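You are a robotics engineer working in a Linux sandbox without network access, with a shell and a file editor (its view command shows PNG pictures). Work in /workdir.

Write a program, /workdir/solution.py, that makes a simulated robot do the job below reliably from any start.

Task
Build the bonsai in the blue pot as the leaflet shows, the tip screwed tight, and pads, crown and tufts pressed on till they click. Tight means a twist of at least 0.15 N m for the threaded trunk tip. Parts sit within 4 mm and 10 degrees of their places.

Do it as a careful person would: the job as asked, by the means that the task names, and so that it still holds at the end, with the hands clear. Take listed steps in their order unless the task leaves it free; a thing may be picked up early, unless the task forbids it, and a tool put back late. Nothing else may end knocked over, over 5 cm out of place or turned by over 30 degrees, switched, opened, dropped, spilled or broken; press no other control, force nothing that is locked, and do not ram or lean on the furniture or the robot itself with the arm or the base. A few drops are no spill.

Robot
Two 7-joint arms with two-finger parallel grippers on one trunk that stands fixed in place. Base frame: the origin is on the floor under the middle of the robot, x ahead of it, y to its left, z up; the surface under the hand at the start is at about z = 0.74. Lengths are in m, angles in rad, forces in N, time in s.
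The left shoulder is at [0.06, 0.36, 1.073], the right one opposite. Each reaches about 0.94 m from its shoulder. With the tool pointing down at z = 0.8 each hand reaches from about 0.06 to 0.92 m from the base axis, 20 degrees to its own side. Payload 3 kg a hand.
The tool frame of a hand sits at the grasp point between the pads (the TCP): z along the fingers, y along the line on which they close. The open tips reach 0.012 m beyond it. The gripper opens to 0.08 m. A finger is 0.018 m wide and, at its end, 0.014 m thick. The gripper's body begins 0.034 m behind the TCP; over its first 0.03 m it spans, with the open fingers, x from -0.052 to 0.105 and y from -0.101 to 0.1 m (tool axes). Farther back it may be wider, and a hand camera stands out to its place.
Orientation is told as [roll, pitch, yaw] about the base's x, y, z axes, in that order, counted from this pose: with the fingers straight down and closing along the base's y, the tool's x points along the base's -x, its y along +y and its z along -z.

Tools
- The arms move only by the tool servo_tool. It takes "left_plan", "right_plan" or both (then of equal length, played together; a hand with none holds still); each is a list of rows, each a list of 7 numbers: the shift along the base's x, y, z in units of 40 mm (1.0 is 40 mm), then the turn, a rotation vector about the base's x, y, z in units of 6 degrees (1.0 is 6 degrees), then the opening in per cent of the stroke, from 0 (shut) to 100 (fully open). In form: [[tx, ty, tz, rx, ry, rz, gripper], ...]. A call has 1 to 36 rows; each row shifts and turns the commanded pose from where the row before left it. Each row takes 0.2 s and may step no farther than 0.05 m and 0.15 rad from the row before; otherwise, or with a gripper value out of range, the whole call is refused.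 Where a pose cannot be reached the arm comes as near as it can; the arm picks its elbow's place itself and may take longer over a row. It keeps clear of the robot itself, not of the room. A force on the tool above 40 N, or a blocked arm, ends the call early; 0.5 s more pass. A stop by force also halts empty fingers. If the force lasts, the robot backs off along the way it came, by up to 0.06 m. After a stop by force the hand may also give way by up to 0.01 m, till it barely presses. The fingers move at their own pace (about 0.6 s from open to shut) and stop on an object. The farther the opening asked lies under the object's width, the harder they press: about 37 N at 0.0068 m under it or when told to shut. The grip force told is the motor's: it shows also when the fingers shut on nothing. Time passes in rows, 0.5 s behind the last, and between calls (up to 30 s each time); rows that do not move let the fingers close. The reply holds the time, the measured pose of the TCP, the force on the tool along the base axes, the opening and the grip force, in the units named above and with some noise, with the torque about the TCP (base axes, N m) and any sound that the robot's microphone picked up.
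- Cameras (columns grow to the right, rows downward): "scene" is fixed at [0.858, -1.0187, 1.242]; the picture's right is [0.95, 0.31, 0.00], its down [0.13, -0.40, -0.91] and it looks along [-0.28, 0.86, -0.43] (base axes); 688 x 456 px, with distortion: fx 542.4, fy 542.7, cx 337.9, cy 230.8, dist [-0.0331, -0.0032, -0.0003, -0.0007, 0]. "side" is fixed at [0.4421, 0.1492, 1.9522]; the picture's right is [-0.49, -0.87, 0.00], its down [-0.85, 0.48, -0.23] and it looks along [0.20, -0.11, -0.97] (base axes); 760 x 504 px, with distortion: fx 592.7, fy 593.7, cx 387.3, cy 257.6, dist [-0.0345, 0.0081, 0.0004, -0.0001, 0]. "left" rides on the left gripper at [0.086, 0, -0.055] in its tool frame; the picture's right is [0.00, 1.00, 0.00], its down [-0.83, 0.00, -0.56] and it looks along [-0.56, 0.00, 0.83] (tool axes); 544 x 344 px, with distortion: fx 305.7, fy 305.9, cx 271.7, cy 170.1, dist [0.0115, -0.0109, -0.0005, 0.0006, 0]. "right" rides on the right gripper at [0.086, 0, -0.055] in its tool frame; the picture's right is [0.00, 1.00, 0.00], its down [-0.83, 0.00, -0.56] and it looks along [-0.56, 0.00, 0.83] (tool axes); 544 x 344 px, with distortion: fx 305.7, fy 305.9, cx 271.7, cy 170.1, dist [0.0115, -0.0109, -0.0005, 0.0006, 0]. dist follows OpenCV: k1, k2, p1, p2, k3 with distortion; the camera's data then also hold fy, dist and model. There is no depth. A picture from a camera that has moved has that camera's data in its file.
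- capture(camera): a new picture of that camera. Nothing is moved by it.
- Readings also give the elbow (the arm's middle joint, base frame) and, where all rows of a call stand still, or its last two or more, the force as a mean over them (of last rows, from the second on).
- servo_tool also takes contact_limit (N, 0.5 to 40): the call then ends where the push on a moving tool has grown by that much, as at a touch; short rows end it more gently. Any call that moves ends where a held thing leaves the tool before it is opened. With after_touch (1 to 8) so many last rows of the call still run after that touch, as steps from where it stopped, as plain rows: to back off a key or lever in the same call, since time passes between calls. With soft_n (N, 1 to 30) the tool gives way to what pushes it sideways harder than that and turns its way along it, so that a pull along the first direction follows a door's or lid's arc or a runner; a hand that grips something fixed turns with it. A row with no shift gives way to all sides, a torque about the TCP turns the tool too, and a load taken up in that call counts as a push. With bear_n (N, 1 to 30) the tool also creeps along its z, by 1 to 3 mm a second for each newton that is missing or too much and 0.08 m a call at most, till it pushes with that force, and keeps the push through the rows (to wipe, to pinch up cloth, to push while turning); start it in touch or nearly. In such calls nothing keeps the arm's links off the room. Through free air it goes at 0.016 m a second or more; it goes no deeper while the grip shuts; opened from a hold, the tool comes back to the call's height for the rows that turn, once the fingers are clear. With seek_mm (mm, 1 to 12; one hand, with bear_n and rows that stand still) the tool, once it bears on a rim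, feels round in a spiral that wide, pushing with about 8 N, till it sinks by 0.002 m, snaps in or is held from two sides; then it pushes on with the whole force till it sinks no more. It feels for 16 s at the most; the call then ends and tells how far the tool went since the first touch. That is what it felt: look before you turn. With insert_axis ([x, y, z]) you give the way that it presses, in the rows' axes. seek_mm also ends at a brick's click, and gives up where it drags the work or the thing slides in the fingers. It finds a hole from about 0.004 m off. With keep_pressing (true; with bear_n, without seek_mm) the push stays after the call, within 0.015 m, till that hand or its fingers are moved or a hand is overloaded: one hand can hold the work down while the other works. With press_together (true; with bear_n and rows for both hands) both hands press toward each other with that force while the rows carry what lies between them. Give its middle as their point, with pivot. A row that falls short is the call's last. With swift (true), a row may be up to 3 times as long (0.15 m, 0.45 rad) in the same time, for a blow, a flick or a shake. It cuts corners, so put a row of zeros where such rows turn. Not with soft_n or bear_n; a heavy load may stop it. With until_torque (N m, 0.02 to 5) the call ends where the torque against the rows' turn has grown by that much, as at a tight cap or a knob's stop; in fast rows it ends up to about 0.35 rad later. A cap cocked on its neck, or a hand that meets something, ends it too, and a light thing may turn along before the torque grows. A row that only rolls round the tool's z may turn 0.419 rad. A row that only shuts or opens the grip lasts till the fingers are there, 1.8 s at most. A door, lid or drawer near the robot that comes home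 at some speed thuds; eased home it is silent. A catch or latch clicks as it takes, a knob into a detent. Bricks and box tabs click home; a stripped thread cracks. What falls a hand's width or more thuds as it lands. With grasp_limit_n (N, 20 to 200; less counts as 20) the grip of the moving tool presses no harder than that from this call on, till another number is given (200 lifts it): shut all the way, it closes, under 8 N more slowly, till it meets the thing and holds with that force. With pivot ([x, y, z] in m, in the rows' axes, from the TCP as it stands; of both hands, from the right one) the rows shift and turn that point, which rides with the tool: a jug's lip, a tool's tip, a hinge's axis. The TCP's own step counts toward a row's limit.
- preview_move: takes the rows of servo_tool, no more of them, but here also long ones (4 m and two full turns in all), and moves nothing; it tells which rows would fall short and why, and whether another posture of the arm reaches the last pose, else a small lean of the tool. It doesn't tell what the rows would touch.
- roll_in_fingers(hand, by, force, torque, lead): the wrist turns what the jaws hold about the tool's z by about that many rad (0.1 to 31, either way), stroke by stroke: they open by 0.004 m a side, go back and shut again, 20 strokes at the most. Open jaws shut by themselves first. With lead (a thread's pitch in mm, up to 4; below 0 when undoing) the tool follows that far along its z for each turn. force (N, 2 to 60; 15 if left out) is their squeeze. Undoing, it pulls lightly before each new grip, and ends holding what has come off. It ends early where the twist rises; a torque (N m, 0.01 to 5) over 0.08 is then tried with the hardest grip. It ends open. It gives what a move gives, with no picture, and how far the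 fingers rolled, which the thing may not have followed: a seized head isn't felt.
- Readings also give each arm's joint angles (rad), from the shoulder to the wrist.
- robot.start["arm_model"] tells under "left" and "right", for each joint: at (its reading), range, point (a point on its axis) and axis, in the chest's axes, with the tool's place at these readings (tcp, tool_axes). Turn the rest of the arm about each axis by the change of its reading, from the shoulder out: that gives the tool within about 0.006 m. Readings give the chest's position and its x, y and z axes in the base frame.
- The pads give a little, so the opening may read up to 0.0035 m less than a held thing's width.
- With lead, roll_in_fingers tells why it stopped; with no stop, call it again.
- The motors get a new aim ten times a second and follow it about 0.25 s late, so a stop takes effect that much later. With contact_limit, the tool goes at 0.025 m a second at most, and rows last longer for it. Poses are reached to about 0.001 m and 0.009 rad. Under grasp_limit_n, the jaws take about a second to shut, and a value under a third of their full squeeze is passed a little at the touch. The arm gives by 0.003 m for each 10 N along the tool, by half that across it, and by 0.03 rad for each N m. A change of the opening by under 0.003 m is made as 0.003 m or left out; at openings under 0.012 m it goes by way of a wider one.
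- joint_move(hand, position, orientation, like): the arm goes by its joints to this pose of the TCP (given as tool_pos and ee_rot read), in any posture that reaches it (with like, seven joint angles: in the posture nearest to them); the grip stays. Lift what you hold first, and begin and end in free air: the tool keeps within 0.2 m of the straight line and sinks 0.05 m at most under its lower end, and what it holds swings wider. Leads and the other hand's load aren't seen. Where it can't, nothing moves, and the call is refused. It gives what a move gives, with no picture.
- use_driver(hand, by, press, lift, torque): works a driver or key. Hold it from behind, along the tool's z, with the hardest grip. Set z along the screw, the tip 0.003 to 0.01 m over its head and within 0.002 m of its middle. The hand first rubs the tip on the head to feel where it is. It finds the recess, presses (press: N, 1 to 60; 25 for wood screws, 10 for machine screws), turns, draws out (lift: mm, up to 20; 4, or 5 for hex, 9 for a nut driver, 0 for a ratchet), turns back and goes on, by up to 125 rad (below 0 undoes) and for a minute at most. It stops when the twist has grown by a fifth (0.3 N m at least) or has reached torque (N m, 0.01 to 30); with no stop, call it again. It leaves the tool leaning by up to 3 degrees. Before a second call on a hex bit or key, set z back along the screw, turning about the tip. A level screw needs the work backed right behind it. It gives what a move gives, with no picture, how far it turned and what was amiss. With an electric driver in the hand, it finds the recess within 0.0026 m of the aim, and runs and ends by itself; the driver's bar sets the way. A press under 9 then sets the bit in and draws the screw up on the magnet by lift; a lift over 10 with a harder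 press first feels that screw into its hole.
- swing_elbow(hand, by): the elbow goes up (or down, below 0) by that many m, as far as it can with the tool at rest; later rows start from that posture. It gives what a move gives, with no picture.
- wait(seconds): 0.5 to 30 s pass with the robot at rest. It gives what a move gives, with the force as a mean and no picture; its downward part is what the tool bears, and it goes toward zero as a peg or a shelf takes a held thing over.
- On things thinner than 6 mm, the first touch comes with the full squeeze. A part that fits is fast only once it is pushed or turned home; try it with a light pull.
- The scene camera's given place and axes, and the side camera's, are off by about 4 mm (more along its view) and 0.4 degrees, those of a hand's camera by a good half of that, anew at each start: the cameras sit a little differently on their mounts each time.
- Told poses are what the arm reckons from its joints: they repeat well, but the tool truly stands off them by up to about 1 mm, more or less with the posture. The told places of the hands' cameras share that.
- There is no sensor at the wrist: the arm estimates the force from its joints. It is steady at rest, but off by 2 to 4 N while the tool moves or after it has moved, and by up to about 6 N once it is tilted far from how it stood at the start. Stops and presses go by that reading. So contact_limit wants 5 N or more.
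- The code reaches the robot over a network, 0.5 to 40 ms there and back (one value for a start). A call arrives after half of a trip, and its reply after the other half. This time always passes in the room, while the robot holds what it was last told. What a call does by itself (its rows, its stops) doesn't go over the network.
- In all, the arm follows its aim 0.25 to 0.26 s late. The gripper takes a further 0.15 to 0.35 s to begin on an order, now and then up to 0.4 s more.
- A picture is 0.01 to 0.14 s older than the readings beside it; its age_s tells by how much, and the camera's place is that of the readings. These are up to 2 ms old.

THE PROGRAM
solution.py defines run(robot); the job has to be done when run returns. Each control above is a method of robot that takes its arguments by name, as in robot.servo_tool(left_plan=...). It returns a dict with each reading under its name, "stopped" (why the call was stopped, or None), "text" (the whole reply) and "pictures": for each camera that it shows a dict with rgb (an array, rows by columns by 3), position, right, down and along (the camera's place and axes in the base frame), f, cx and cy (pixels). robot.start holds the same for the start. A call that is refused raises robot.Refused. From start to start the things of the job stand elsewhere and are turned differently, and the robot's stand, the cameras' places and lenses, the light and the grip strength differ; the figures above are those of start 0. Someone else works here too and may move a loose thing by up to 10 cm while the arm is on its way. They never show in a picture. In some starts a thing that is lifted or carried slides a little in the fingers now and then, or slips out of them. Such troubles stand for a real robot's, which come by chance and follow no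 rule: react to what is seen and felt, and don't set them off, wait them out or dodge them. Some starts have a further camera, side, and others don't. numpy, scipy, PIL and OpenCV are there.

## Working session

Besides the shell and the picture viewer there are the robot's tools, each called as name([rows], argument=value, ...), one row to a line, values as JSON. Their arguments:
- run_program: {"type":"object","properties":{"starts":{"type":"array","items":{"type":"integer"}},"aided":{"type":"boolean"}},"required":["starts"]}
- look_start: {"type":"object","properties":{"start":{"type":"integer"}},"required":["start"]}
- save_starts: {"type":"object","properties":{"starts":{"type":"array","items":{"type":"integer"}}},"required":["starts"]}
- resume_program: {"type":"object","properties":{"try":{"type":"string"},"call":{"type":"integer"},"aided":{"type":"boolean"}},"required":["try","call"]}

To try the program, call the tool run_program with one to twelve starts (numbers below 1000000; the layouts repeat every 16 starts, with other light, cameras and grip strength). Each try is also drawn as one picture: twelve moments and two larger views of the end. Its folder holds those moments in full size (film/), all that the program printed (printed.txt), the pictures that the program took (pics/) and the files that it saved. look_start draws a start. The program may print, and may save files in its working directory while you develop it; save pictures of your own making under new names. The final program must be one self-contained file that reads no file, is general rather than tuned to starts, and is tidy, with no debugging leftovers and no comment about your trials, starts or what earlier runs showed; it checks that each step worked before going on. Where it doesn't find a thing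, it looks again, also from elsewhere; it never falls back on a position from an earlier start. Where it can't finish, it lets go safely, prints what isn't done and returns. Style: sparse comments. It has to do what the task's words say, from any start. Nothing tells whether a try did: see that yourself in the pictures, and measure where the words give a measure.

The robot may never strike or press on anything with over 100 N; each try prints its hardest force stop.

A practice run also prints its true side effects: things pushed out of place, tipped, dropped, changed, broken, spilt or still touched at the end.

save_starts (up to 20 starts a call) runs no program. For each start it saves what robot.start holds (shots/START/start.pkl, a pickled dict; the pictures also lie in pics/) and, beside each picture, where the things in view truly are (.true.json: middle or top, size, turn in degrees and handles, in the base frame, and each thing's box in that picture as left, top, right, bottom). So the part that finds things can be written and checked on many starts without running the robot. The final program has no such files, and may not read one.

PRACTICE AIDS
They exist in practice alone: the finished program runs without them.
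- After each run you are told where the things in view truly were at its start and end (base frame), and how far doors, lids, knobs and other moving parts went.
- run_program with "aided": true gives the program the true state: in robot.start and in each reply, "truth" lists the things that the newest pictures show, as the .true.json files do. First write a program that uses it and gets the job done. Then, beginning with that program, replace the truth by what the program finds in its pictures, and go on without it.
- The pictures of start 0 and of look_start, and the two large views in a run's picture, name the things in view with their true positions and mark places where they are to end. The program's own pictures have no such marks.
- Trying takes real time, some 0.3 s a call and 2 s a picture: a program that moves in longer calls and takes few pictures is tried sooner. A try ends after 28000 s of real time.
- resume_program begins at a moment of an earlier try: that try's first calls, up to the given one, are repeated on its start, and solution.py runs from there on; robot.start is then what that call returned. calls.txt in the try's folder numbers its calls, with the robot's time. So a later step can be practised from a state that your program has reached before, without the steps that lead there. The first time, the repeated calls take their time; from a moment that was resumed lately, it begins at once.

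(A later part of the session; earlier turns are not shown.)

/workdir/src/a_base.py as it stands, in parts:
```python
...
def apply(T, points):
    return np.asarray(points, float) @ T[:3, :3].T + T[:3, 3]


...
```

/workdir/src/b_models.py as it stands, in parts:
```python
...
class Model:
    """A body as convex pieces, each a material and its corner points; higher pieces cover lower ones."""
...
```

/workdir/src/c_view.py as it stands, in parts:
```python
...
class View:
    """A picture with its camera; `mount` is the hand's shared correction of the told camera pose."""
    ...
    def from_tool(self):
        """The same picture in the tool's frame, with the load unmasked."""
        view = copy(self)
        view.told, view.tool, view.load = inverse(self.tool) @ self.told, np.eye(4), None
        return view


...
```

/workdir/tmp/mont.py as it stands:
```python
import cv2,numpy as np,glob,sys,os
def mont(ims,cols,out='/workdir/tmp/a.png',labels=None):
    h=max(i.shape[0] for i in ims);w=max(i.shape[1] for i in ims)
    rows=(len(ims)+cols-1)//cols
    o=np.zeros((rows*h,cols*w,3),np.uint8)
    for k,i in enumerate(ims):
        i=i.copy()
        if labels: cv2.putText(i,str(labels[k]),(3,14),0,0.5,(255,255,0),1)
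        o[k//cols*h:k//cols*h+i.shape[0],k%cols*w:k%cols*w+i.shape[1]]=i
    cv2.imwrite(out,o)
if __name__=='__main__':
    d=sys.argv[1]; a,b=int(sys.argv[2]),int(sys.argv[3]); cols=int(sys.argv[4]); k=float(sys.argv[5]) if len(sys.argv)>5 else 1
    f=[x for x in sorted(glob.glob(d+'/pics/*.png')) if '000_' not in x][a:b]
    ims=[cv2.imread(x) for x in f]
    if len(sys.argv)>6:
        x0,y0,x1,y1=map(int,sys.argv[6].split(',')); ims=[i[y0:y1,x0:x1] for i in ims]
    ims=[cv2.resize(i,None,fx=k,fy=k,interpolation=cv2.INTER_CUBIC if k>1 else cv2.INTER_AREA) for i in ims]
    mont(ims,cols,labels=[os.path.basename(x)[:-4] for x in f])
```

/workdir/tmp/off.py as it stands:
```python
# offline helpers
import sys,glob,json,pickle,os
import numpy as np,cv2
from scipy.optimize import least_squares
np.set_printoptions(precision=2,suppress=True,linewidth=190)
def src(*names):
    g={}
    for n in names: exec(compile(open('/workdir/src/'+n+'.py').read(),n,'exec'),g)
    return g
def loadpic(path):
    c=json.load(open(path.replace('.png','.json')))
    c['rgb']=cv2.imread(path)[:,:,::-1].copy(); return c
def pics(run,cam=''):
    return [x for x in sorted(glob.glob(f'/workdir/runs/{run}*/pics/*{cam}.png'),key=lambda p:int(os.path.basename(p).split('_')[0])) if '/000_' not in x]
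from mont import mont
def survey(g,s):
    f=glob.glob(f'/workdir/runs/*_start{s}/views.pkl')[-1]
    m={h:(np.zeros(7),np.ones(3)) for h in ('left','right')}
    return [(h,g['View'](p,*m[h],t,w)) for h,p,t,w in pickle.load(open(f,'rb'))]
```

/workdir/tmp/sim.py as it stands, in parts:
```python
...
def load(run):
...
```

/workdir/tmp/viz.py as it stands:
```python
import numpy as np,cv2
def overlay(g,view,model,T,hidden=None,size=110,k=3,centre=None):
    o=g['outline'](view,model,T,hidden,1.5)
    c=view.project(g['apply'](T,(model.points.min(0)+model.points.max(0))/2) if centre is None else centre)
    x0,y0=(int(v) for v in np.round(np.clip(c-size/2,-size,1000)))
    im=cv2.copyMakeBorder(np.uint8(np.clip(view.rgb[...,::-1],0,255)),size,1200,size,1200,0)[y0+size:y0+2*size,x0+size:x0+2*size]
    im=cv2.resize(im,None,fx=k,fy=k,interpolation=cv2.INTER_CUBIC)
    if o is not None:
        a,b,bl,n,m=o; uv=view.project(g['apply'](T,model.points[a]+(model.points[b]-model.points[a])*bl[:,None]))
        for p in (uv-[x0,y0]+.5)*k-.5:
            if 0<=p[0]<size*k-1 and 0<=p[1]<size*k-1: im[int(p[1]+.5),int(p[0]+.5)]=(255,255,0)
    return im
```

```bash
cd /workdir/runs; cut -c1-250 030_start69/log.txt | grep -v ' pot \[[0-9, ]*\] \[' | head -70
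```

```text
[48|6|c27]     travel right [-0.2  0.2 -0.3]mm [ 0.1  0.1 -0. ]deg ik [1.51, 0.37, -1.03, 2.29, -0.05, 0.13, -2.51] real [0.29, 0.2, 0.15, 2.2, -1.0, 0.32, -1.82]
[85|9|c43] pot [662.8 -81.2 741.6] z[0.0, 0.0, 1.0] h-170.8 mounts [array([ 1.4,  2.7, -1.4, -3.3,  3. ,  1.3,  3.4]), array([ 0.3,  0.8,  0.1, -2.5, -0.9, -1.3, -4. ])]
[85|9|c43] loose 22 [('crown', 675, -495, 0), ('pad', 410, -543, 0), ('pad', 475, 85, 0), ('pad', 410, -410, 0), ('pad', 698, -250, 0), ('pad', 638, -375, 0), ('pad', 603, -298, 0), ('pad', 493, -255, 0), ('pad', 388, -145, 0), ('tuft', 345, 45, 0), 
[85|14|c43] >> make_room 
[85|19|c43] == 0 large rock
[85|27|c43] plan large rock right cost 0.58 lean -8 w 36 at [0.  0.  7.5] drop 0 from [ 481.1 -113.9  767.9] z[0.13, -0.04, -0.99] h-16.2 to [593.  -58.9 805.5] z[-0.11, 0.09, -0.99] h140.0
[113|27|c45]     unwound left [0.14, -0.95, -0.48, 2.75, -0.4, 1.3, -0.04] [-0.4, -0.84, -0.02, 2.77, -0.01, 1.21, -0.41]
[120|27|c47]    part [21] [ 0.3  1.3 -0. ]mm [-0.  0.  0.]deg share 0.63 n67 last 0.63 n67
[122|27|c49]    part [21, 22] [0.  0.5 0. ]mm [0. 0. 0.]deg share 0.50 n166 last 0.42 n99
!!! large rock: the large rock is not where it was
[165|35|c76] pot [662.7 -81.1 742.5] z[-0.0, -0.0, 1.0] h-170.9 mounts [array([ 1.4,  2.7, -1.4, -3.3,  3. ,  1.3,  3.4]), array([ 0.3,  0.8,  0.1, -2.5, -0.9, -1.3, -4. ])]
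[165|35|c76] loose 20 [('crown', 675, -493, 0), ('pad', 410, -543, 0), ('pad', 698, -250, 0), ('pad', 410, -410, 0), ('pad', 475, 85, 0), ('pad', 638, -375, 0), ('pad', 493, -255, 0), ('pad', 603, -298, 0), ('pad', 388, -145, 0), ('tuft', 345, 45, 0)
[165|40|c76] >> make_room 
[165|46|c76] == 0 large rock
[165|55|c76] plan large rock right cost 0.58 lean -8 w 36 at [0.  0.  7.5] drop 0 from [ 481.1 -113.4  767.9] z[0.14, -0.03, -0.99] h-10.9 to [592.8 -58.7 806.2] z[-0.11, 0.09, -0.99] h142.4
[197|55|c78]    part [35] [ 0.2  0.4 -0. ]mm [-0.  0. -0.]deg share 0.57 n67 last 0.57 n67
[200|55|c82]    part [35, 36] [-1.2 -0.   0.1]mm [-0.  0.  0.]deg share 0.55 n165 last 0.54 n98
[207|55|c87]    held [37] [ 5.4  0.2 -0.6]mm [0.1 0.5 0. ]deg share 0.89 n100 last 0.89 n100
[208|55|c88]   took large rock w 0.0312 grip 23.9
[217|56|c90]    held [38] [-0.7 -0.1  1.3]mm [-0.3 -1.1 -0. ]deg share 0.85 n101 last 0.85 n101
[220|56|c94]    held [39] [-0.1  0.2  0.6]mm [-0.1 -0.8 -0. ]deg share 0.82 n100 last 0.82 n100
[223|56|c97]   lowered to 7.6 (asked -3) off [ 0.3 -0.   7.6]mm [-0.1 -0.2 -0. ]deg F [0.8, -0.5, 1.8] w 0.0312
[226|56|c100]   lowered to 7.9 (asked -3) off [-1.7  1.2  7.9]mm [0.1 0.3 0. ]deg F [0.4, -0.5, 3.1] w 0.0312
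[230|56|c103]   lowered to 5.5 (asked -3) off [ 2.8 -1.8  5.5]mm [-0.1 -0.1 -0. ]deg F [2.6, 0.0, 2.9] w 0.0312
[234|56|c108]   lowered to 6.9 (asked -3) off [ 0.4 -0.9  6.9]mm [-0.  -0.2 -0.1]deg F [2.7, 0.7, 0.8] w 0.0312
[238|56|c111]   lowered to 6.1 (asked -3) off [2.3 0.9 6.1]mm [ 0.1  0.3 -0.1]deg F [1.9, 0.2, 1.7] w 0.0312
[242|56|c116]   lowered to 8.2 (asked -3) off [-1.6  2.4  8.2]mm [-0.1 -0.1 -0. ]deg F [0.2, 0.3, 3.6] w 0.0312
[247|56|c121]   lowered to 8.5 (asked -3) off [-2.3 -0.3  8.5]mm [ 0.2 -0.2 -0. ]deg F [1.2, -0.2, 0.9] w 0.0312
[251|56|c126]   lowered to 8.5 (asked -3) off [-1.4 -3.3  8.5]mm [ 0.2 -0.2 -0. ]deg F [1.9, 1.0, 1.6] w 0.0312
[256|56|c131]   lowered to 5.7 (asked -3) off [ 2.  -2.8  5.7]mm [-0.1 -0.3 -0.1]deg F [3.8, 0.4, 0.9] w 0.0309
[261|56|c136]   lowered to 4.6 (asked -3) off [ 3.  -2.5  4.6]mm [ 0.   0.2 -0. ]deg F [3.0, 0.0, 0.7] w 0.0309
[266|56|c141]   lowered to 6.4 (asked -3) off [ 3.8 -0.1  6.4]mm [-0.1 -0.1 -0.1]deg F [0.5, -0.7, 1.4] w 0.0309
[271|56|c146]   lowered to 6.6 (asked -3) off [2.  2.6 6.6]mm [ 0.3 -0.   0. ]deg F [0.1, -0.9, 1.5] w 0.0309
[274|56|c149]   lowered to 7.1 (asked -3) off [0.4 3.4 7.1]mm [-0.2  0.1  0.1]deg F [0.8, -1.4, 3.4] w 0.0309
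!!! large rock: the large rock did not find its hollow
[329|65|c181] pot [662.5 -81.2 742.3] z[0.0, 0.0, 1.0] h-170.9 mounts [array([ 1.4,  2.7, -1.4, -3.3,  3. ,  1.3,  3.4]), array([ 0.3,  0.8,  0.1, -2.5, -0.9, -1.3, -4. ])]
[329|65|c181] loose 20 [('crown', 675, -495, 0), ('pad', 410, -543, 0), ('pad', 698, -250, 0), ('pad', 410, -410, 0), ('pad', 638, -375, 0), ('pad', 475, 85, 0), ('pad', 493, -255, 0), ('pad', 603, -298, 0), ('pad', 388, -145, 0), ('tuft', 345, 45, 0
[329|70|c181] >> make_room 
[329|76|c181] == 0 large rock
[329|86|c181] plan large rock left cost 0.60 lean -8 w 36 at [0.  0.  7.5] drop 0 from [416.1   5.5 768. ] z[0.04, 0.13, -0.99] h74.4 to [592.7 -58.7 806.2] z[-0.1, 0.09, -0.99] h136.7
[366|86|c184]    part [52] [0.4 0.6 0. ]mm [ 0. -0.  0.]deg share 0.76 n67 last 0.76 n67
[368|86|c187]    part [52, 53] [ 0.1 -0.   0.2]mm [ 0. -0.  0.]deg share 0.77 n166 last 0.76 n99
[376|86|c194]    held [54] [ 1.8 -1.  -2.9]mm [-0.1  0.2 -0. ]deg share 0.95 n84 last 0.95 n84
[377|86|c195]   took large rock w 0.0336 grip 26.1
[381|86|c197]    held [55] [ 0.2 -0.3 -0.2]mm [-0.  -0.4 -0. ]deg share 0.93 n83 last 0.93 n83
[382|86|c199]    held [56] [ 0.5 -0.3 -0.4]mm [-0.  -0.2  0. ]deg share 0.94 n83 last 0.94 n83
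[389|86|c206]   lowered to 6.0 (asked -3) off [0.4 1.  6. ]mm [ 0.   0.1 -0.2]deg F [-1.8, -0.3, 1.6] w 0.0336
[395|86|c211]   lowered to 0.5 (asked -3) off [-0.4  1.3  0.5]mm [-0.1 -0.3  0.2]deg F [-0.7, -0.7, 2.3] w 0.0336
[398|86|c213] >> confirm 
[398|86|c214]    built [57] [-0.3 -0.1  1.1]mm [ 0. -0.  0.]deg share 0.78 n86 last 0.78 n86
[398|86|c214] == 1 medium rock
[398|100|c214] plan medium rock right cost 0.87 lean -0 w 28 at [0.  0.  7.5] drop 0 from [549.6  73.3 764.1] z[0.0, 0.0, -1.0] h-50.7 to [ 594.1 -120.4  801.6] z[-0.0, 0.0, -1.0] h-10.0
[424|101|c217]    part [58] [0.7 2.8 0. ]mm [ 0. -0.  0.]deg share 0.53 n57 last 0.53 n57
[426|101|c219]    part [58, 59] [-0.3 -0.5 -0. ]mm [ 0. -0.  0.]deg share 0.54 n140 last 0.47 n83
[433|101|c226]    held [60] [ 4.6 -0.1 -0.8]mm [-0.   0.3 -0. ]deg share 0.94 n77 last 0.94 n77
[435|101|c227]   took medium rock w 0.0258 grip 25.9
[439|101|c229]    held [61] [-0.9  0.2  0.7]mm [0. 0. 0.]deg share 1.00 n76 last 1.00 n76
[441|101|c232]    held [62] [-0.6  0.2  0.8]mm [0. 0. 0.]deg share 1.00 n75 last 1.00 n75
[446|101|c237]   lowered to 7.1 (asked -3) off [-0.4  0.3  7.1]mm [-0.1 -0.   0.1]deg F [-0.3, 1.1, 1.2] w 0.0258
[449|101|c240]   lowered to 7.8 (asked -3) off [ 1.9 -0.5  7.8]mm [-0.1 -0.   0.1]deg F [0.7, 0.6, 2.1] w 0.0258
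[454|101|c244]   lowered to 0.8 (asked -3) off [-1.7 -0.1  0.8]mm [-0.1 -0.   0.1]deg F [0.1, -0.1, 1.9] w 0.0258
[456|101|c246] >> confirm 
[456|101|c247]    built [63] [ 0.1 -0.2  0.2]mm [ 0.  0. -0.]deg share 0.97 n63 last 0.97 n63
[456|101|c247] == 2 small rock
[456|117|c247] plan small rock right cost 1.80 lean -8 w 22 at [0.  0.  7.5] drop 0 from [ 412.5 -299.8  761.9] z[-0.14, -0.02, -0.99] h-172.0 to [728.5 -34.  799.5] z[-0.13, 0.05, -0.99] h160.0
[478|117|c249]    part [64] [2.7 2.1 0. ]mm [-0.  0.  0.]deg share 0.37 n43 last 0.37 n43
!!! small rock: the small rock is not where it was
[516|124|c276] pot [662.6 -81.2 742.4] z[0.0, 0.0, 1.0] h-170.9 mounts [array([ 1.4,  2.7, -1.4, -3.3,  3. ,  1.3,  3.4]), array([ 0.3,  0.8,  0.1, -2.5, -0.9, -1.3, -4. ])]
[516|124|c276] loose 18 [('crown', 675, -495, 0), ('pad', 410, -543, 0), ('pad', 410, -410, 0), ('pad', 698, -250, 0), ('pad', 493, -255, 0), ('pad', 475, 85, 0), ('pad', 603, -298, 0), ('pad', 638, -375, 0), ('pad', 388, -145, 0), ('tuft', 345, 45, 
[516|124|c276] >> make_room 
```

View /workdir/runs/030_start64/film.png

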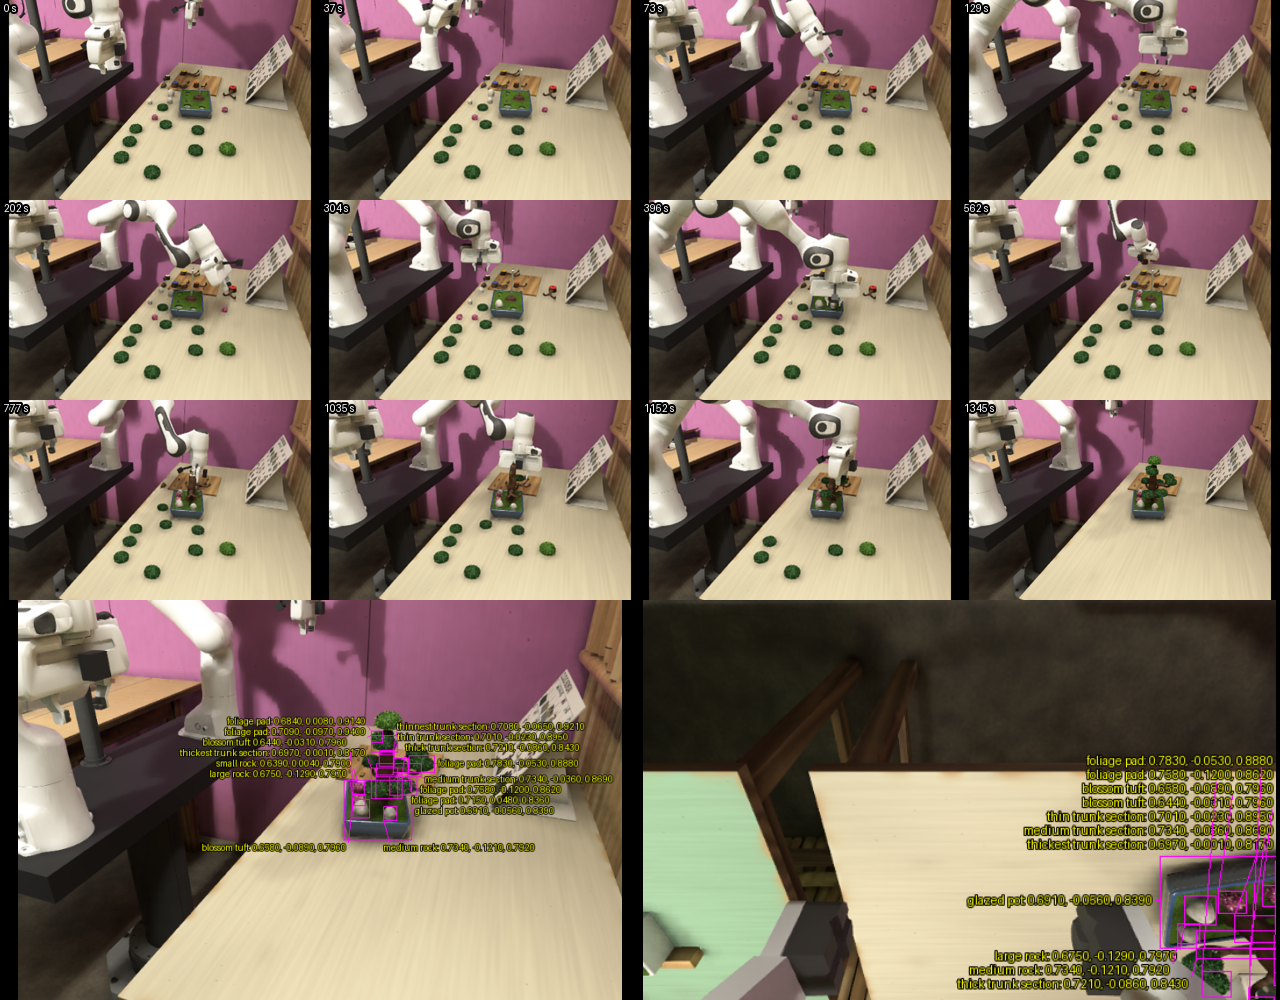

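```bash
cd /workdir/tmp && cat > ov.py <<'EOF'
# ov.py run n1 n2 ... : overlay the last fit that ends with view n
from off import *
from viz import overlay
g=src('a_base','b_models','c_view','d_arm','e_hand','f_find','g_bench','h_plan'); globals().update(g)
def views(run):
    D=pickle.load(open(glob.glob(f'/workdir/runs/{run}*/dev.pkl')[-1],'rb')); P=pics(run); V=D['views']
    P=P[len(P)-len(V):]
    def get(n):
        h,meta,*rest=V[n]; meta=dict(meta); meta['rgb']=cv2.imread(P[n-1])[:,:,::-1]; v=View(meta,*rest); v.n=n; return v
    return get,D['fits']
def model(pts,pieces):
    m=Model.__new__(Model); m.points,m.pieces=pts.astype(float),pieces; return m
if __name__=='__main__':
  ims=[];lab=[]; size=int(sys.argv[1]); k=int(sys.argv[2]); cols=int(sys.argv[3])
  for a in sys.argv[4:]:
    if 'start' in a: get,fits=views(a); continue
    n=int(a); tag,ns,pts,pieces,start,T=[f for f in fits if f[1][-1]==n][-1]
    v=get(n); v=v.from_tool() if tag=='held' else v
    ims.append(overlay(g,v,model(pts,pieces),T,None,size,k,apply(T,[0,0,.015]))); lab.append(f'{tag} {n}')
  mont(ims,cols,labels=lab)
EOF
python3 ov.py 130 2 5 030_start69 21 22 35 36 37 52 53 54 58 59 60 64 030_start64 $(grep -B3 'not where' ../runs/030_start64/log.txt | grep -o 'part \[[0-9, ]*\]' | grep -o '[0-9]*\]' | tr -d ']') 030_start67 $(grep -B3 'not where' ../runs/030_start67/log.txt | grep -o 'part \[[0-9, ]*\]' | grep -o '[0-9]*\]' | tr -d ']'); grep -h -B3 'not where' ../runs/030_start{64,67,75,79}/log.txt | cut -c1-200; tail -22 ../runs/030_start69/log.txt | cut -c1-220 | grep -v loose
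```

```text
[289|61|c137] plan medium rock right cost 0.86 lean -0 w 28 at [0.  0.  7.5] drop 0 from [517.7  74.6 762.8] z[-0.0, 0.0, -1.0] h-75.5 to [ 729.7 -122.8  800.3] z[-0.0, 0.0, -1.0] h-60.0
[304|61|c139]    part [37] [-0.  -0.7 -0. ]mm [ 0. -0.  0.]deg share 0.90 n59 last 0.90 n59
[306|61|c143]    part [37, 38] [-0. -0. -0.]mm [ 0. -0.  0.]deg share 0.37 n145 last 0.00 n86
!!! medium rock: the medium rock is not where it was
--
[344|49|c174] == 4 tuft
[344|54|c174] plan tuft right cost 0.93 lean -0 w 28 at [0.  0.  7.5] drop 0 from [467.5 -82.5 756.5] z[0.0, 0.0, -1.0] h-90.0 to [655.3  56.6 802.8] z[0.0, 0.0, -1.0] h-50.0
[360|54|c177]    part [48] [0. 0. 0.]mm [0. 0. 0.]deg share 0.00 n59 last 0.00 n59
!!! tuft: the tuft is not where it was
--
[534|132|c262] plan white left cost 0.50 lean -0 w 32 at [0.  0.  2.5] drop 21 from [761.1 561.3 758.5] z[-0.0, 0.0, -1.0] h39.4 to [712.3  91.1 892.6] z[0.0, 0.0, -1.0] h-138.7
[538|132|c264]    part [74] [ 2.3  0.9 -1.2]mm [ 0.2 -0.2 -0.3]deg share 0.96 n243 last 0.96 n243
[540|132|c266]    part [74, 75] [ 0.  0. -0.]mm [ 0. -0.  0.]deg share 0.40 n584 last 0.00 n341
!!! white section: the white is not where it was
--
[84|24|c43] plan white left cost 2.65 lean -41 w 13 at [-1.1 55.3 22.6] drop 0 from [864.  135.3 774. ] z[0.62, 0.26, -0.74] h21.6 to [464.7  48.9 773.9] z[0.33, -0.57, -0.75] h-60.0
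[112|25|c46]    part [21] [-0.7 -2.2  0.5]mm [-1.7  1.3 -0.6]deg share 0.96 n170 last 0.96 n170
[113|25|c48]    part [21, 22] [ 0.2 -0.4 -0.6]mm [-0.7 -0.4  0. ]deg share 0.45 n410 last 0.08 n239
!!! large rock: the white is not where it was
[441|101|c232]    pot [61, 62] [ 0.1  0.  -0.6]mm [ 0.  -0.1  0. ]deg share 0.87 n1079 last 0.83 n532
[446|101|c237]   lowered to 7.1 (asked -3) off [-0.4  0.3  7.1]mm [-0.1 -0.   0.1]deg F [-0.3, 1.1, 1.2] w 0.0258
[449|101|c240]   lowered to 7.8 (asked -3) off [ 1.9 -0.5  7.8]mm [-0.1 -0.   0.1]deg F [0.7, 0.6, 2.1] w 0.0258
[454|101|c244]   lowered to 0.8 (asked -3) off [-1.7 -0.1  0.8]mm [-0.1 -0.   0.1]deg F [0.1, -0.1, 1.9] w 0.0258
[456|101|c246] >> confirm 
[456|101|c247]    pot [63] [-0.3  0.  -0.4]mm [-0.  -0.  -0.1]deg share 0.86 n483 last 0.86 n483
[456|101|c247]    built [63] [ 0.1 -0.2  0.2]mm [ 0.  0. -0.]deg share 0.97 n63 last 0.97 n63
[456|101|c247] == 2 small rock
[456|117|c247] plan small rock right cost 1.80 lean -8 w 22 at [0.  0.  7.5] drop 0 from [ 412.5 -299.8  761.9] z[-0.14, -0.02, -0.99] h-172.0 to [728.5 -34.  799.5] z[-0.13, 0.05, -0.99] h160.0
[478|117|c249]    part [64] [2.7 2.1 0. ]mm [-0.  0.  0.]deg share 0.37 n43 last 0.37 n43
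!!! small rock: the small rock is not where it was
[516|124|c276] pot [662.6 -81.2 742.4] z[0.0, 0.0, 1.0] h-170.9 mounts [array([ 1.4,  2.7, -1.4, -3.3,  3. ,  1.3,  3.4]), array([ 0.3,  0.8,  0.1, -2.5, -0.9, -1.3, -4. ])]
[516|124|c276] >> make_room 
[516|126|c276] == 2 small rock
[516|142|c276] plan small rock left cost 1.96 lean -0 w 22 at [0.  0.  7.5] drop 0 from [ 411.3 -299.   762. ] z[-0.0, 0.0, -1.0] h143.8 to [728.  -34.2 800.3] z[-0.0, -0.0, -1.0] h46.8
[553|142|c280]    part [77] [-0.4  0.5  0. ]mm [-0.  0. -0.]deg share 0.89 n46 last 0.89 n46
[555|142|c282]    part [77, 78] [0.2 0.1 0.1]mm [-0.  0. -0.]deg share 0.82 n112 last 0.77 n66
[563|142|c290]    held [79] [-0.3  0.2 -1.2]mm [-0.   0.4 -0. ]deg share 1.00 n47 last 1.00 n47
[564|142|c291]   took small rock w 0.0198 grip 26.0
!!! small rock: no clear way for the left arm
!!! small rock: no clear way for the left arm
```

View /workdir/tmp/a.png

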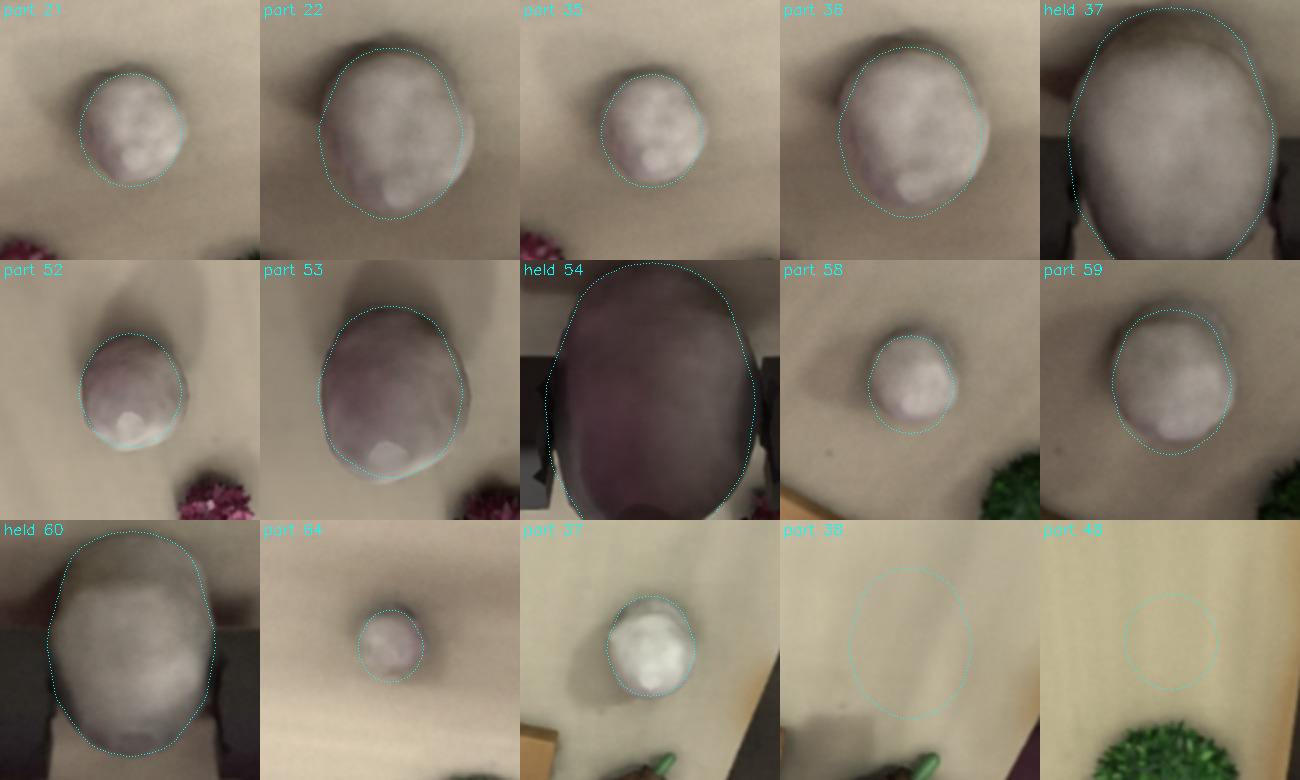

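```bash
cd /workdir; ls; wc -l src/*.py; cat src/a_base.py src/b_models.py
```

```text
__pycache__
pics
runs
shots
solution.py
src
src_bak1
src_bak2
start0
tmp
   98 src/a_base.py
  229 src/b_models.py
  254 src/c_view.py
  107 src/d_arm.py
  198 src/e_hand.py
  227 src/f_find.py
  151 src/g_bench.py
  123 src/h_plan.py
  497 src/i_job.py
 1884 total
"""Builds the cloud bonsai kit with two arms, guided by the hand cameras."""
from copy import copy
from functools import cache, cached_property
from itertools import combinations, product

import cv2
import numpy as np
from scipy.interpolate import CubicSpline
from scipy.optimize import linear_sum_assignment
from scipy.spatial.distance import cdist
from scipy.spatial.transform import Rotation

MM = 1e-3
UP = np.array([0.0, 0.0, 1.0])
DOWNWARD = np.diag([-1.0, 1.0, -1.0])
HANDS = ("left", "right")


# ---------------------------------------------------------------- geometry

def unit(v):
    v = np.asarray(v, float)
    return v / np.maximum(np.linalg.norm(v, axis=-1, keepdims=True), 1e-12)


def norm(v):
    return float(np.linalg.norm(v))


def turn(rotvec):
    return cv2.Rodrigues(np.asarray(rotvec, float))[0]


def rotvec(R):
    return Rotation.from_matrix(R).as_rotvec()


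def yawed(angle):
    return turn(UP * angle)


def align(a, b):
    """The smallest turn that takes direction a to direction b."""
    axis = np.cross(unit(a), unit(b))
    return turn(unit(axis) * np.arctan2(norm(axis), unit(a) @ unit(b)))


def pose(R=None, p=(0, 0, 0)):
    T = np.eye(4)
    T[:3, 3] = p
    if R is not None:
        T[:3, :3] = R
    return T


def inverse(T):
    return pose(T[:3, :3].T, -T[:3, :3].T @ T[:3, 3])


def apply(T, points):
    return np.asarray(points, float) @ T[:3, :3].T + T[:3, 3]


def shifted(T, by):
    return pose(T[:3, :3], T[:3, 3] + by)


def nudged(T, step):
    """T shifted by step[:3] and turned about its origin by step[3:]."""
    return pose(turn(step[3:]) @ T[:3, :3], T[:3, 3] + step[:3])


def difference(A, B):
    """The shift and turn that take pose B to pose A."""
    return np.r_[A[:3, 3] - B[:3, 3], rotvec(A[:3, :3] @ B[:3, :3].T)]


def untwisted(T, like):
    """T with its turn about its own z taken from `like`."""
    return pose(align(like[:3, 2], T[:3, 2]) @ like[:3, :3], T[:3, 3])


def facing(place, yaw=0.0, pitch=0.0):
    """A tool pose, in degrees from straight down; a negative pitch lifts the camera's side."""
    return pose(yawed(np.radians(yaw)) @ turn([0, -np.radians(pitch), 0]) @ DOWNWARD, place)


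def heading(v):
    return float(np.arctan2(v[1], v[0]))


def tilt_of(T):
    return float(np.arccos(np.clip(T[2, 2], -1, 1)))


def ring(x, y, z, r, n=16):
    a = np.arange(n) * 2 * np.pi / n
    return np.c_[x + r * np.cos(a), y + r * np.sin(a), np.full(n, z)]


# ---------------------------------------------------------------- the kit (mm; built parts share the pot's axes)

BARK, DISC, HOLE, PEG, RIM, IN_MOSS, STEEL, LEAF, BLOSSOM, STONE, FINGER, BLANK = range(1, 13)
# The mix of red, green and blue in which a material stands out; all zero means any contrast.
MATERIALS = {m: np.array(mix, float) for m, mix in {
    BARK: (-0.33, -0.33, -0.33), DISC: (0.4, 0.3, 0.4), HOLE: (-0.4, -0.3, -0.4), PEG: (-1.5, 1.5, 0),
    RIM: (0, -1, 1), IN_MOSS: (0, -1, 1), STEEL: (0, 0, 0), LEAF: (-0.6, 0, -0.2), BLOSSOM: (0.5, -1, 0),
    STONE: (0, 0, 0), FINGER: (-0.33, -0.33, -0.33)}.items()}
# How far a material's contour strays from its model, in mm.
ROUGHNESS = np.array([1, 0.7, 0.1, 0.1, 0.2, 0.5, 0.2, 0.3, 1.5, 1.5, 0.8, 0.2, 1]) * MM
COVERS = [(DISC, BARK), (HOLE, DISC), (PEG, BARK), (STEEL, IN_MOSS), (STEEL, RIM), (PEG, IN_MOSS), (STEEL, DISC),
          (STEEL, HOLE), (STEEL, BARK)]

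SECTION_HEIGHT, SECTION_PITCH = 25.5, 26.0
PEG_FOOT, PEG_LENGTH = 28.0, 9.0
# foot and top as (x, y, radius), the coloured disc's radius, and each twig's nodes up to its peg
SECTIONS = {
    "red": ((0, 0, 20.9), (-4, 0, 18.8), 16.65,
            [[(-21, 4, 13.5), (-50, 6, 11), (-72, 25, 10.6), (-85, 32, 19), (-88, 33, 25)],
             [(-21, 4, 13.5), (-51, 7, 10.6), (-82, -14.6, 9), (-99, -24, 18), (-104, -25, 25)]]),
    "yellow": ((-4, 0, 18.9), (4, -1, 17.4), 15.28,
               [[(17, 1, 13), (52, -3, 10.5), (82, -15.5, 9.3), (100, -21.5, 17.5), (104, -22, 25)],
                [(17, -1, 13), (48, -3.5, 10.8), (69.7, 22.5, 9.6), (81.5, 33, 18.4), (86, 34, 25)]]),
    "blue": ((4, -1, 17.7), (2, 3, 16.1), 13.85,
             [[(0, 13, 13), (5, 39, 10.7), (18.7, 59, 9.7), (26, 71.3, 17.5), (27, 74, 25)],
              [(1, 13, 13), (4, 39, 10.2), (-19, 56, 9.2), (-29.7, 66.5, 17.5), (-30, 70, 25)]]),
    "white": ((2, 3, 16.1), (-3, 0, 14.8), 12.55,
              [[(-11, -1, 13), (-32, 0.2, 10.5), (-44, -4.6, 10.5), (-54, -7.4, 17.2), (-56, -8, 25)]]),
    "orange": ((-3, 0, 14.9), (0, 0, 13.1), 10.83,
               [[(11, -1, 12.7), (26, -8.6, 12), (43, -7.7, 12), (49.3, -6.8, 18), (52, -8, 25)]]),
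}
POT_HALF = (105, 70)
MOSS, RIM_TOP, STUMP_TOP, ROD_TOP, STUD_TOP = 43.5, 47.0, 57.5, 186.0, 198.7
ROD = (-8, 16)
HOLLOW_DEPTH = 6.0
HOLLOWS = {"large rock": (66, -34, 16.7), "medium rock": (74, 28, 13.65), "small rock": (-72, -36, 10.65)}
TUFT_PEGS = [(24, -40, 46.3), (-36, -40, 46.3)]
# (height, radius) pairs of the round parts
PROFILES = {
    "large rock": [(0, 15), (10, 15.5), (18, 16.7), (28, 14.3), (36, 9), (40, 3)],
    "medium rock": [(0, 12), (8, 12.3), (14, 13.5), (22, 11.5), (28, 7.3), (31, 2.3)],
    "small rock": [(0, 9), (7, 9.3), (12, 10.8), (18, 9.5), (23.5, 6), (26, 2)],
    "tuft": [(0, 9.6), (5.4, 13.9), (10.7, 14.1), (17.2, 11.6), (21.4, 4.9)],
    "pad": [(0, 21), (6, 25.9), (12, 25.3), (19, 20.9), (23.9, 7)],
    "crown": [(0, 21), (7, 26.5), (15, 26.5), (25, 21), (31, 7)],
    "tip": [(0, 13), (15.2, 12.8), (26.2, 7.2), (30, 4)],
}
TIP_PEG_FOOT = 30.0
LEAFLET_WIDTH = 0.42


class Model:
    """A body as convex pieces, each a material and its corner points; higher pieces cover lower ones."""

    def __init__(self, pieces):
        pieces = sorted(pieces, key=lambda piece: piece[1][:, 2].max())
        self.points = np.vstack([points for _, points in pieces]) * MM
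        ends = np.cumsum([0] + [len(points) for _, points in pieces])
        self.pieces = [(m, np.arange(ends[i], ends[i + 1])) for i, (m, _) in enumerate(pieces)]

    def bodies(self, T):
        return [apply(T, self.points[index]) for _, index in self.pieces]


def box(x0, x1, y0, y1, z0, z1):
    return np.array([[x, y, z] for x in (x0, x1) for y in (y0, y1) for z in (z0, z1)], float)


def lathe(x, y, profile, n=16):
    return np.vstack([ring(x, y, z, r, n) for z, r in profile])


def twig_line(nodes, n=12):
    line = CubicSpline(np.linspace(0, 1, len(nodes)), nodes, bc_type="natural")(np.linspace(0, 1, n + 1))
    return line, np.linspace(5.8, 2.8, n + 1)


def twig_pieces(nodes):
    line, radii = twig_line(nodes)
    along = unit(np.gradient(line, axis=0))
    side = unit(np.cross(UP, line[-1] - line[0]))
    side = unit(side - along * (along @ side)[:, None])
    circle = ring(0, 0, 0, 1, 12)
    rings = line[:, None] + radii[:, None, None] * (side[:, None] * circle[:, :1]
                                                    + np.cross(along, side)[:, None] * circle[:, 1:2])
    return [(BARK, np.vstack(rings[i:i + 2])) for i in range(len(line) - 1)]


def peg_pieces(x, y, z):
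    return [(BARK, lathe(x, y, [(z - 3.3, 5.9), (z, 5.9)])),
            (PEG, lathe(x, y, [(z, 2.04), (z + PEG_LENGTH - 1.1, 2.04), (z + PEG_LENGTH - 0.1, 1.04)], 12))]


def section_pieces(name):
    foot, top, disc, twigs = SECTIONS[name]
    h = SECTION_HEIGHT
    pieces = [(BARK, np.vstack([ring(foot[0], foot[1], 0, foot[2]), ring(top[0], top[1], h - 0.1, top[2])])),
              (DISC, ring(top[0], top[1], h, disc, 32))]
    pieces.append((HOLE, box(-4.11, 4.11, -4.11, 4.11, h + 0.02, h + 0.02)))
    for nodes in twigs:
        pieces += twig_pieces(nodes) + peg_pieces(*nodes[-1][:2], PEG_FOOT)
    return pieces


def rod_pieces(above):
    x, y = ROD
    return [(STEEL, box(x - 4, x + 4, y - 4, y + 4, above, ROD_TOP)),
            (STEEL, lathe(x, y, [(ROD_TOP, 2.9), (STUD_TOP - 1, 2.9), (STUD_TOP, 1.9)]))]


def tray_pieces():
    (x, y), wall, rim = POT_HALF, 5.8, RIM_TOP
    pieces = []
    for s in (-1, 1):
        pieces.append((RIM, np.vstack([box(12 - x, x - 12, s * (y - wall), s * (y - wall), MOSS, rim),
                                       box(12 - x, x - 12, s * y, s * y, rim, rim)])))
        pieces.append((RIM, np.vstack([box(s * (x - wall), s * (x - wall), 12 - y, y - 12, MOSS, rim),
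                                       box(s * x, s * x, 12 - y, y - 12, rim, rim)])))
        pieces += [(BLANK, box(s * (x - 14), s * (x + 2), t * (y - 14), t * (y + 2), MOSS, rim + 1)) for t in (-1, 1)]
    pieces += [(IN_MOSS, ring(hx, hy, MOSS, r, 32)) for hx, hy, r in HOLLOWS.values()]
    for px, py, pz in TUFT_PEGS:
        pieces += [(IN_MOSS, lathe(px, py, [(MOSS, 5.75), (pz, 5.75)])),
                   (BLANK, lathe(px, py, [(pz, 2), (pz + PEG_LENGTH, 2)]))]
    return pieces + [(IN_MOSS, lathe(*ROD, [(MOSS, 28.5), (STUMP_TOP, 20.9)]))]


def part_pieces(kind):
    if kind in SECTIONS:
        return section_pieces(kind)
    if kind == "tip":
        return [(BARK, lathe(0, 0, PROFILES[kind][:3])), (BARK, lathe(0, 0, PROFILES[kind][2:]))] + peg_pieces(
            0, 0, TIP_PEG_FOOT)
    material = STONE if kind in HOLLOWS else BLOSSOM if kind == "tuft" else LEAF
    return [(material, lathe(0, 0, PROFILES[kind], 24))]


def finger_pieces(width):
    """Both fingers in the tool frame, in m."""
    pieces = []
    for s in (-1, 1):
        inner = s * width / 2 / MM
        tip = box(-9.5, 9.5, inner, inner + s * 15, -10, 12)
        shank = np.vstack([box(-10, 10, inner + s * 4, inner + s * 15, -10, -10),
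                           box(-11, 11, inner + s * 14, inner + s * 27, -50, -26)])
        pieces += [tip * MM, shank * MM]
    return pieces


def finger_model(width):
    """The fingers' edges that their own camera sees against the table."""
    y, pieces = width / 2 / MM, []
    for s in (-1, 1):
        pieces += [(FINGER, box(8.61, 8.61, s * (y + 1), s * (y + 9.61), -6.05, 9.27)),
                   (FINGER, box(-8.61, 8.61, s * (y + 1), s * (y + 8.38), -6.05, -6.05)),
                   (BLANK, box(-10, 10, s * (y - 2), s * (y + 2.5), -9, 11))]
    return Model(pieces)


def balls_at(points, radius):
    points = np.reshape(points, (-1, 3))
    return np.c_[points, np.broadcast_to(radius, len(points))]


def spaced(corners, step):
    """Points along the line through the corners."""
    corners = np.asarray(corners, float)
    run = np.r_[0, np.cumsum(np.linalg.norm(np.diff(corners, axis=0), axis=1))]
    at = np.linspace(0, run[-1], int(run[-1] / step) + 2)
    return np.column_stack([np.interp(at, run, column) for column in corners.T])


def shell_balls(x, y, profile):
    rings = [ring(x, y, z - 2, max(r - 2, 0), int(r) + 1) for z, r in spaced([*profile, (profile[-1][0], 0)], 7)]
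    return balls_at(np.vstack(rings), 3)


def peg_balls(x, y, z):
    return np.array([[x, y, z - 3, 6], [x, y, z + 3, 2.5], [x, y, z + PEG_LENGTH - 2, 2.5]])


def twig_balls(name):
    return np.vstack([balls for nodes in SECTIONS[name][3]
                      for balls in (balls_at(*twig_line(nodes, 18)), peg_balls(*nodes[-1][:2], PEG_FOOT))]) * MM


def part_balls(kind):
    if kind in SECTIONS:
        foot, top = SECTIONS[kind][:2]
        body = [shell_balls(*foot[:2], [(3, foot[2]), (10, foot[2])]),
                shell_balls(*top[:2], [(17, top[2]), (SECTION_HEIGHT, top[2])])]
        return np.vstack([np.vstack(body) * MM, twig_balls(kind)])
    pegs = [peg_balls(0, 0, TIP_PEG_FOOT)] if kind == "tip" else []
    return np.vstack([shell_balls(0, 0, PROFILES[kind]), *pegs]) * MM


def pot_balls():
    x, y = np.array(POT_HALF) - 3
    walls = [spaced([(x, y, z), (-x, y, z), (-x, -y, z), (x, -y, z), (x, y, z)], 8) for z in (14, 29, RIM_TOP - 3)]
    moss = [spaced([(9 - x, row, MOSS - 3), (x - 9, row, MOSS - 3)], 13) for row in np.arange(9 - y, y, 13)]
    return np.vstack([balls_at(np.vstack(walls + moss), 3.3), shell_balls(*ROD, [(MOSS, 28.5), (STUMP_TOP, 21)]),
                      balls_at(spaced([(*ROD, STUMP_TOP), (*ROD, ROD_TOP - 4)], 4), 5.4),
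                      balls_at(spaced([(*ROD, ROD_TOP), (*ROD, STUD_TOP - 2.5)], 3), 3.2),
                      *(peg_balls(*peg) for peg in TUFT_PEGS)]) * MM


class Step:
    """One part's seat in the pot's frame, how far above it the part enters, and the section that bears it."""

    def __init__(self, kind, seat, entry, on=None):
        self.kind, self.seat, self.entry, self.on = kind, pose(None, np.array(seat) * MM), entry * MM, on
        self.name = kind + " section" * (kind in SECTIONS) + (f" on the {on.name}" if on else "")


def leaflet_steps():
    rocks = [Step(kind, (x, y, MOSS - HOLLOW_DEPTH), HOLLOW_DEPTH) for kind, (x, y, _) in HOLLOWS.items()]
    tufts = [Step("tuft", peg, PEG_LENGTH) for peg in TUFT_PEGS]
    levels = STUMP_TOP + SECTION_PITCH * np.arange(len(SECTIONS) + 1)
    trunk = [Step(name, (*ROD, z), STUD_TOP - z) for name, z in zip([*SECTIONS, "tip"], levels)]
    pads = [Step("pad", (*np.add(ROD, nodes[-1][:2]), z + PEG_FOOT), PEG_LENGTH, section)
            for section, z in zip(trunk[:-1], levels) for nodes in SECTIONS[section.kind][3]]
    return rocks + tufts + trunk + pads + [Step("crown", (*ROD, levels[-1] + TIP_PEG_FOOT), PEG_LENGTH, trunk[-1])]


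KINDS = [*SECTIONS, *PROFILES]
MODELS = {kind: Model(part_pieces(kind)) for kind in KINDS}
BALLS = {kind: part_balls(kind) for kind in KINDS}
POT_BALLS = pot_balls()
```

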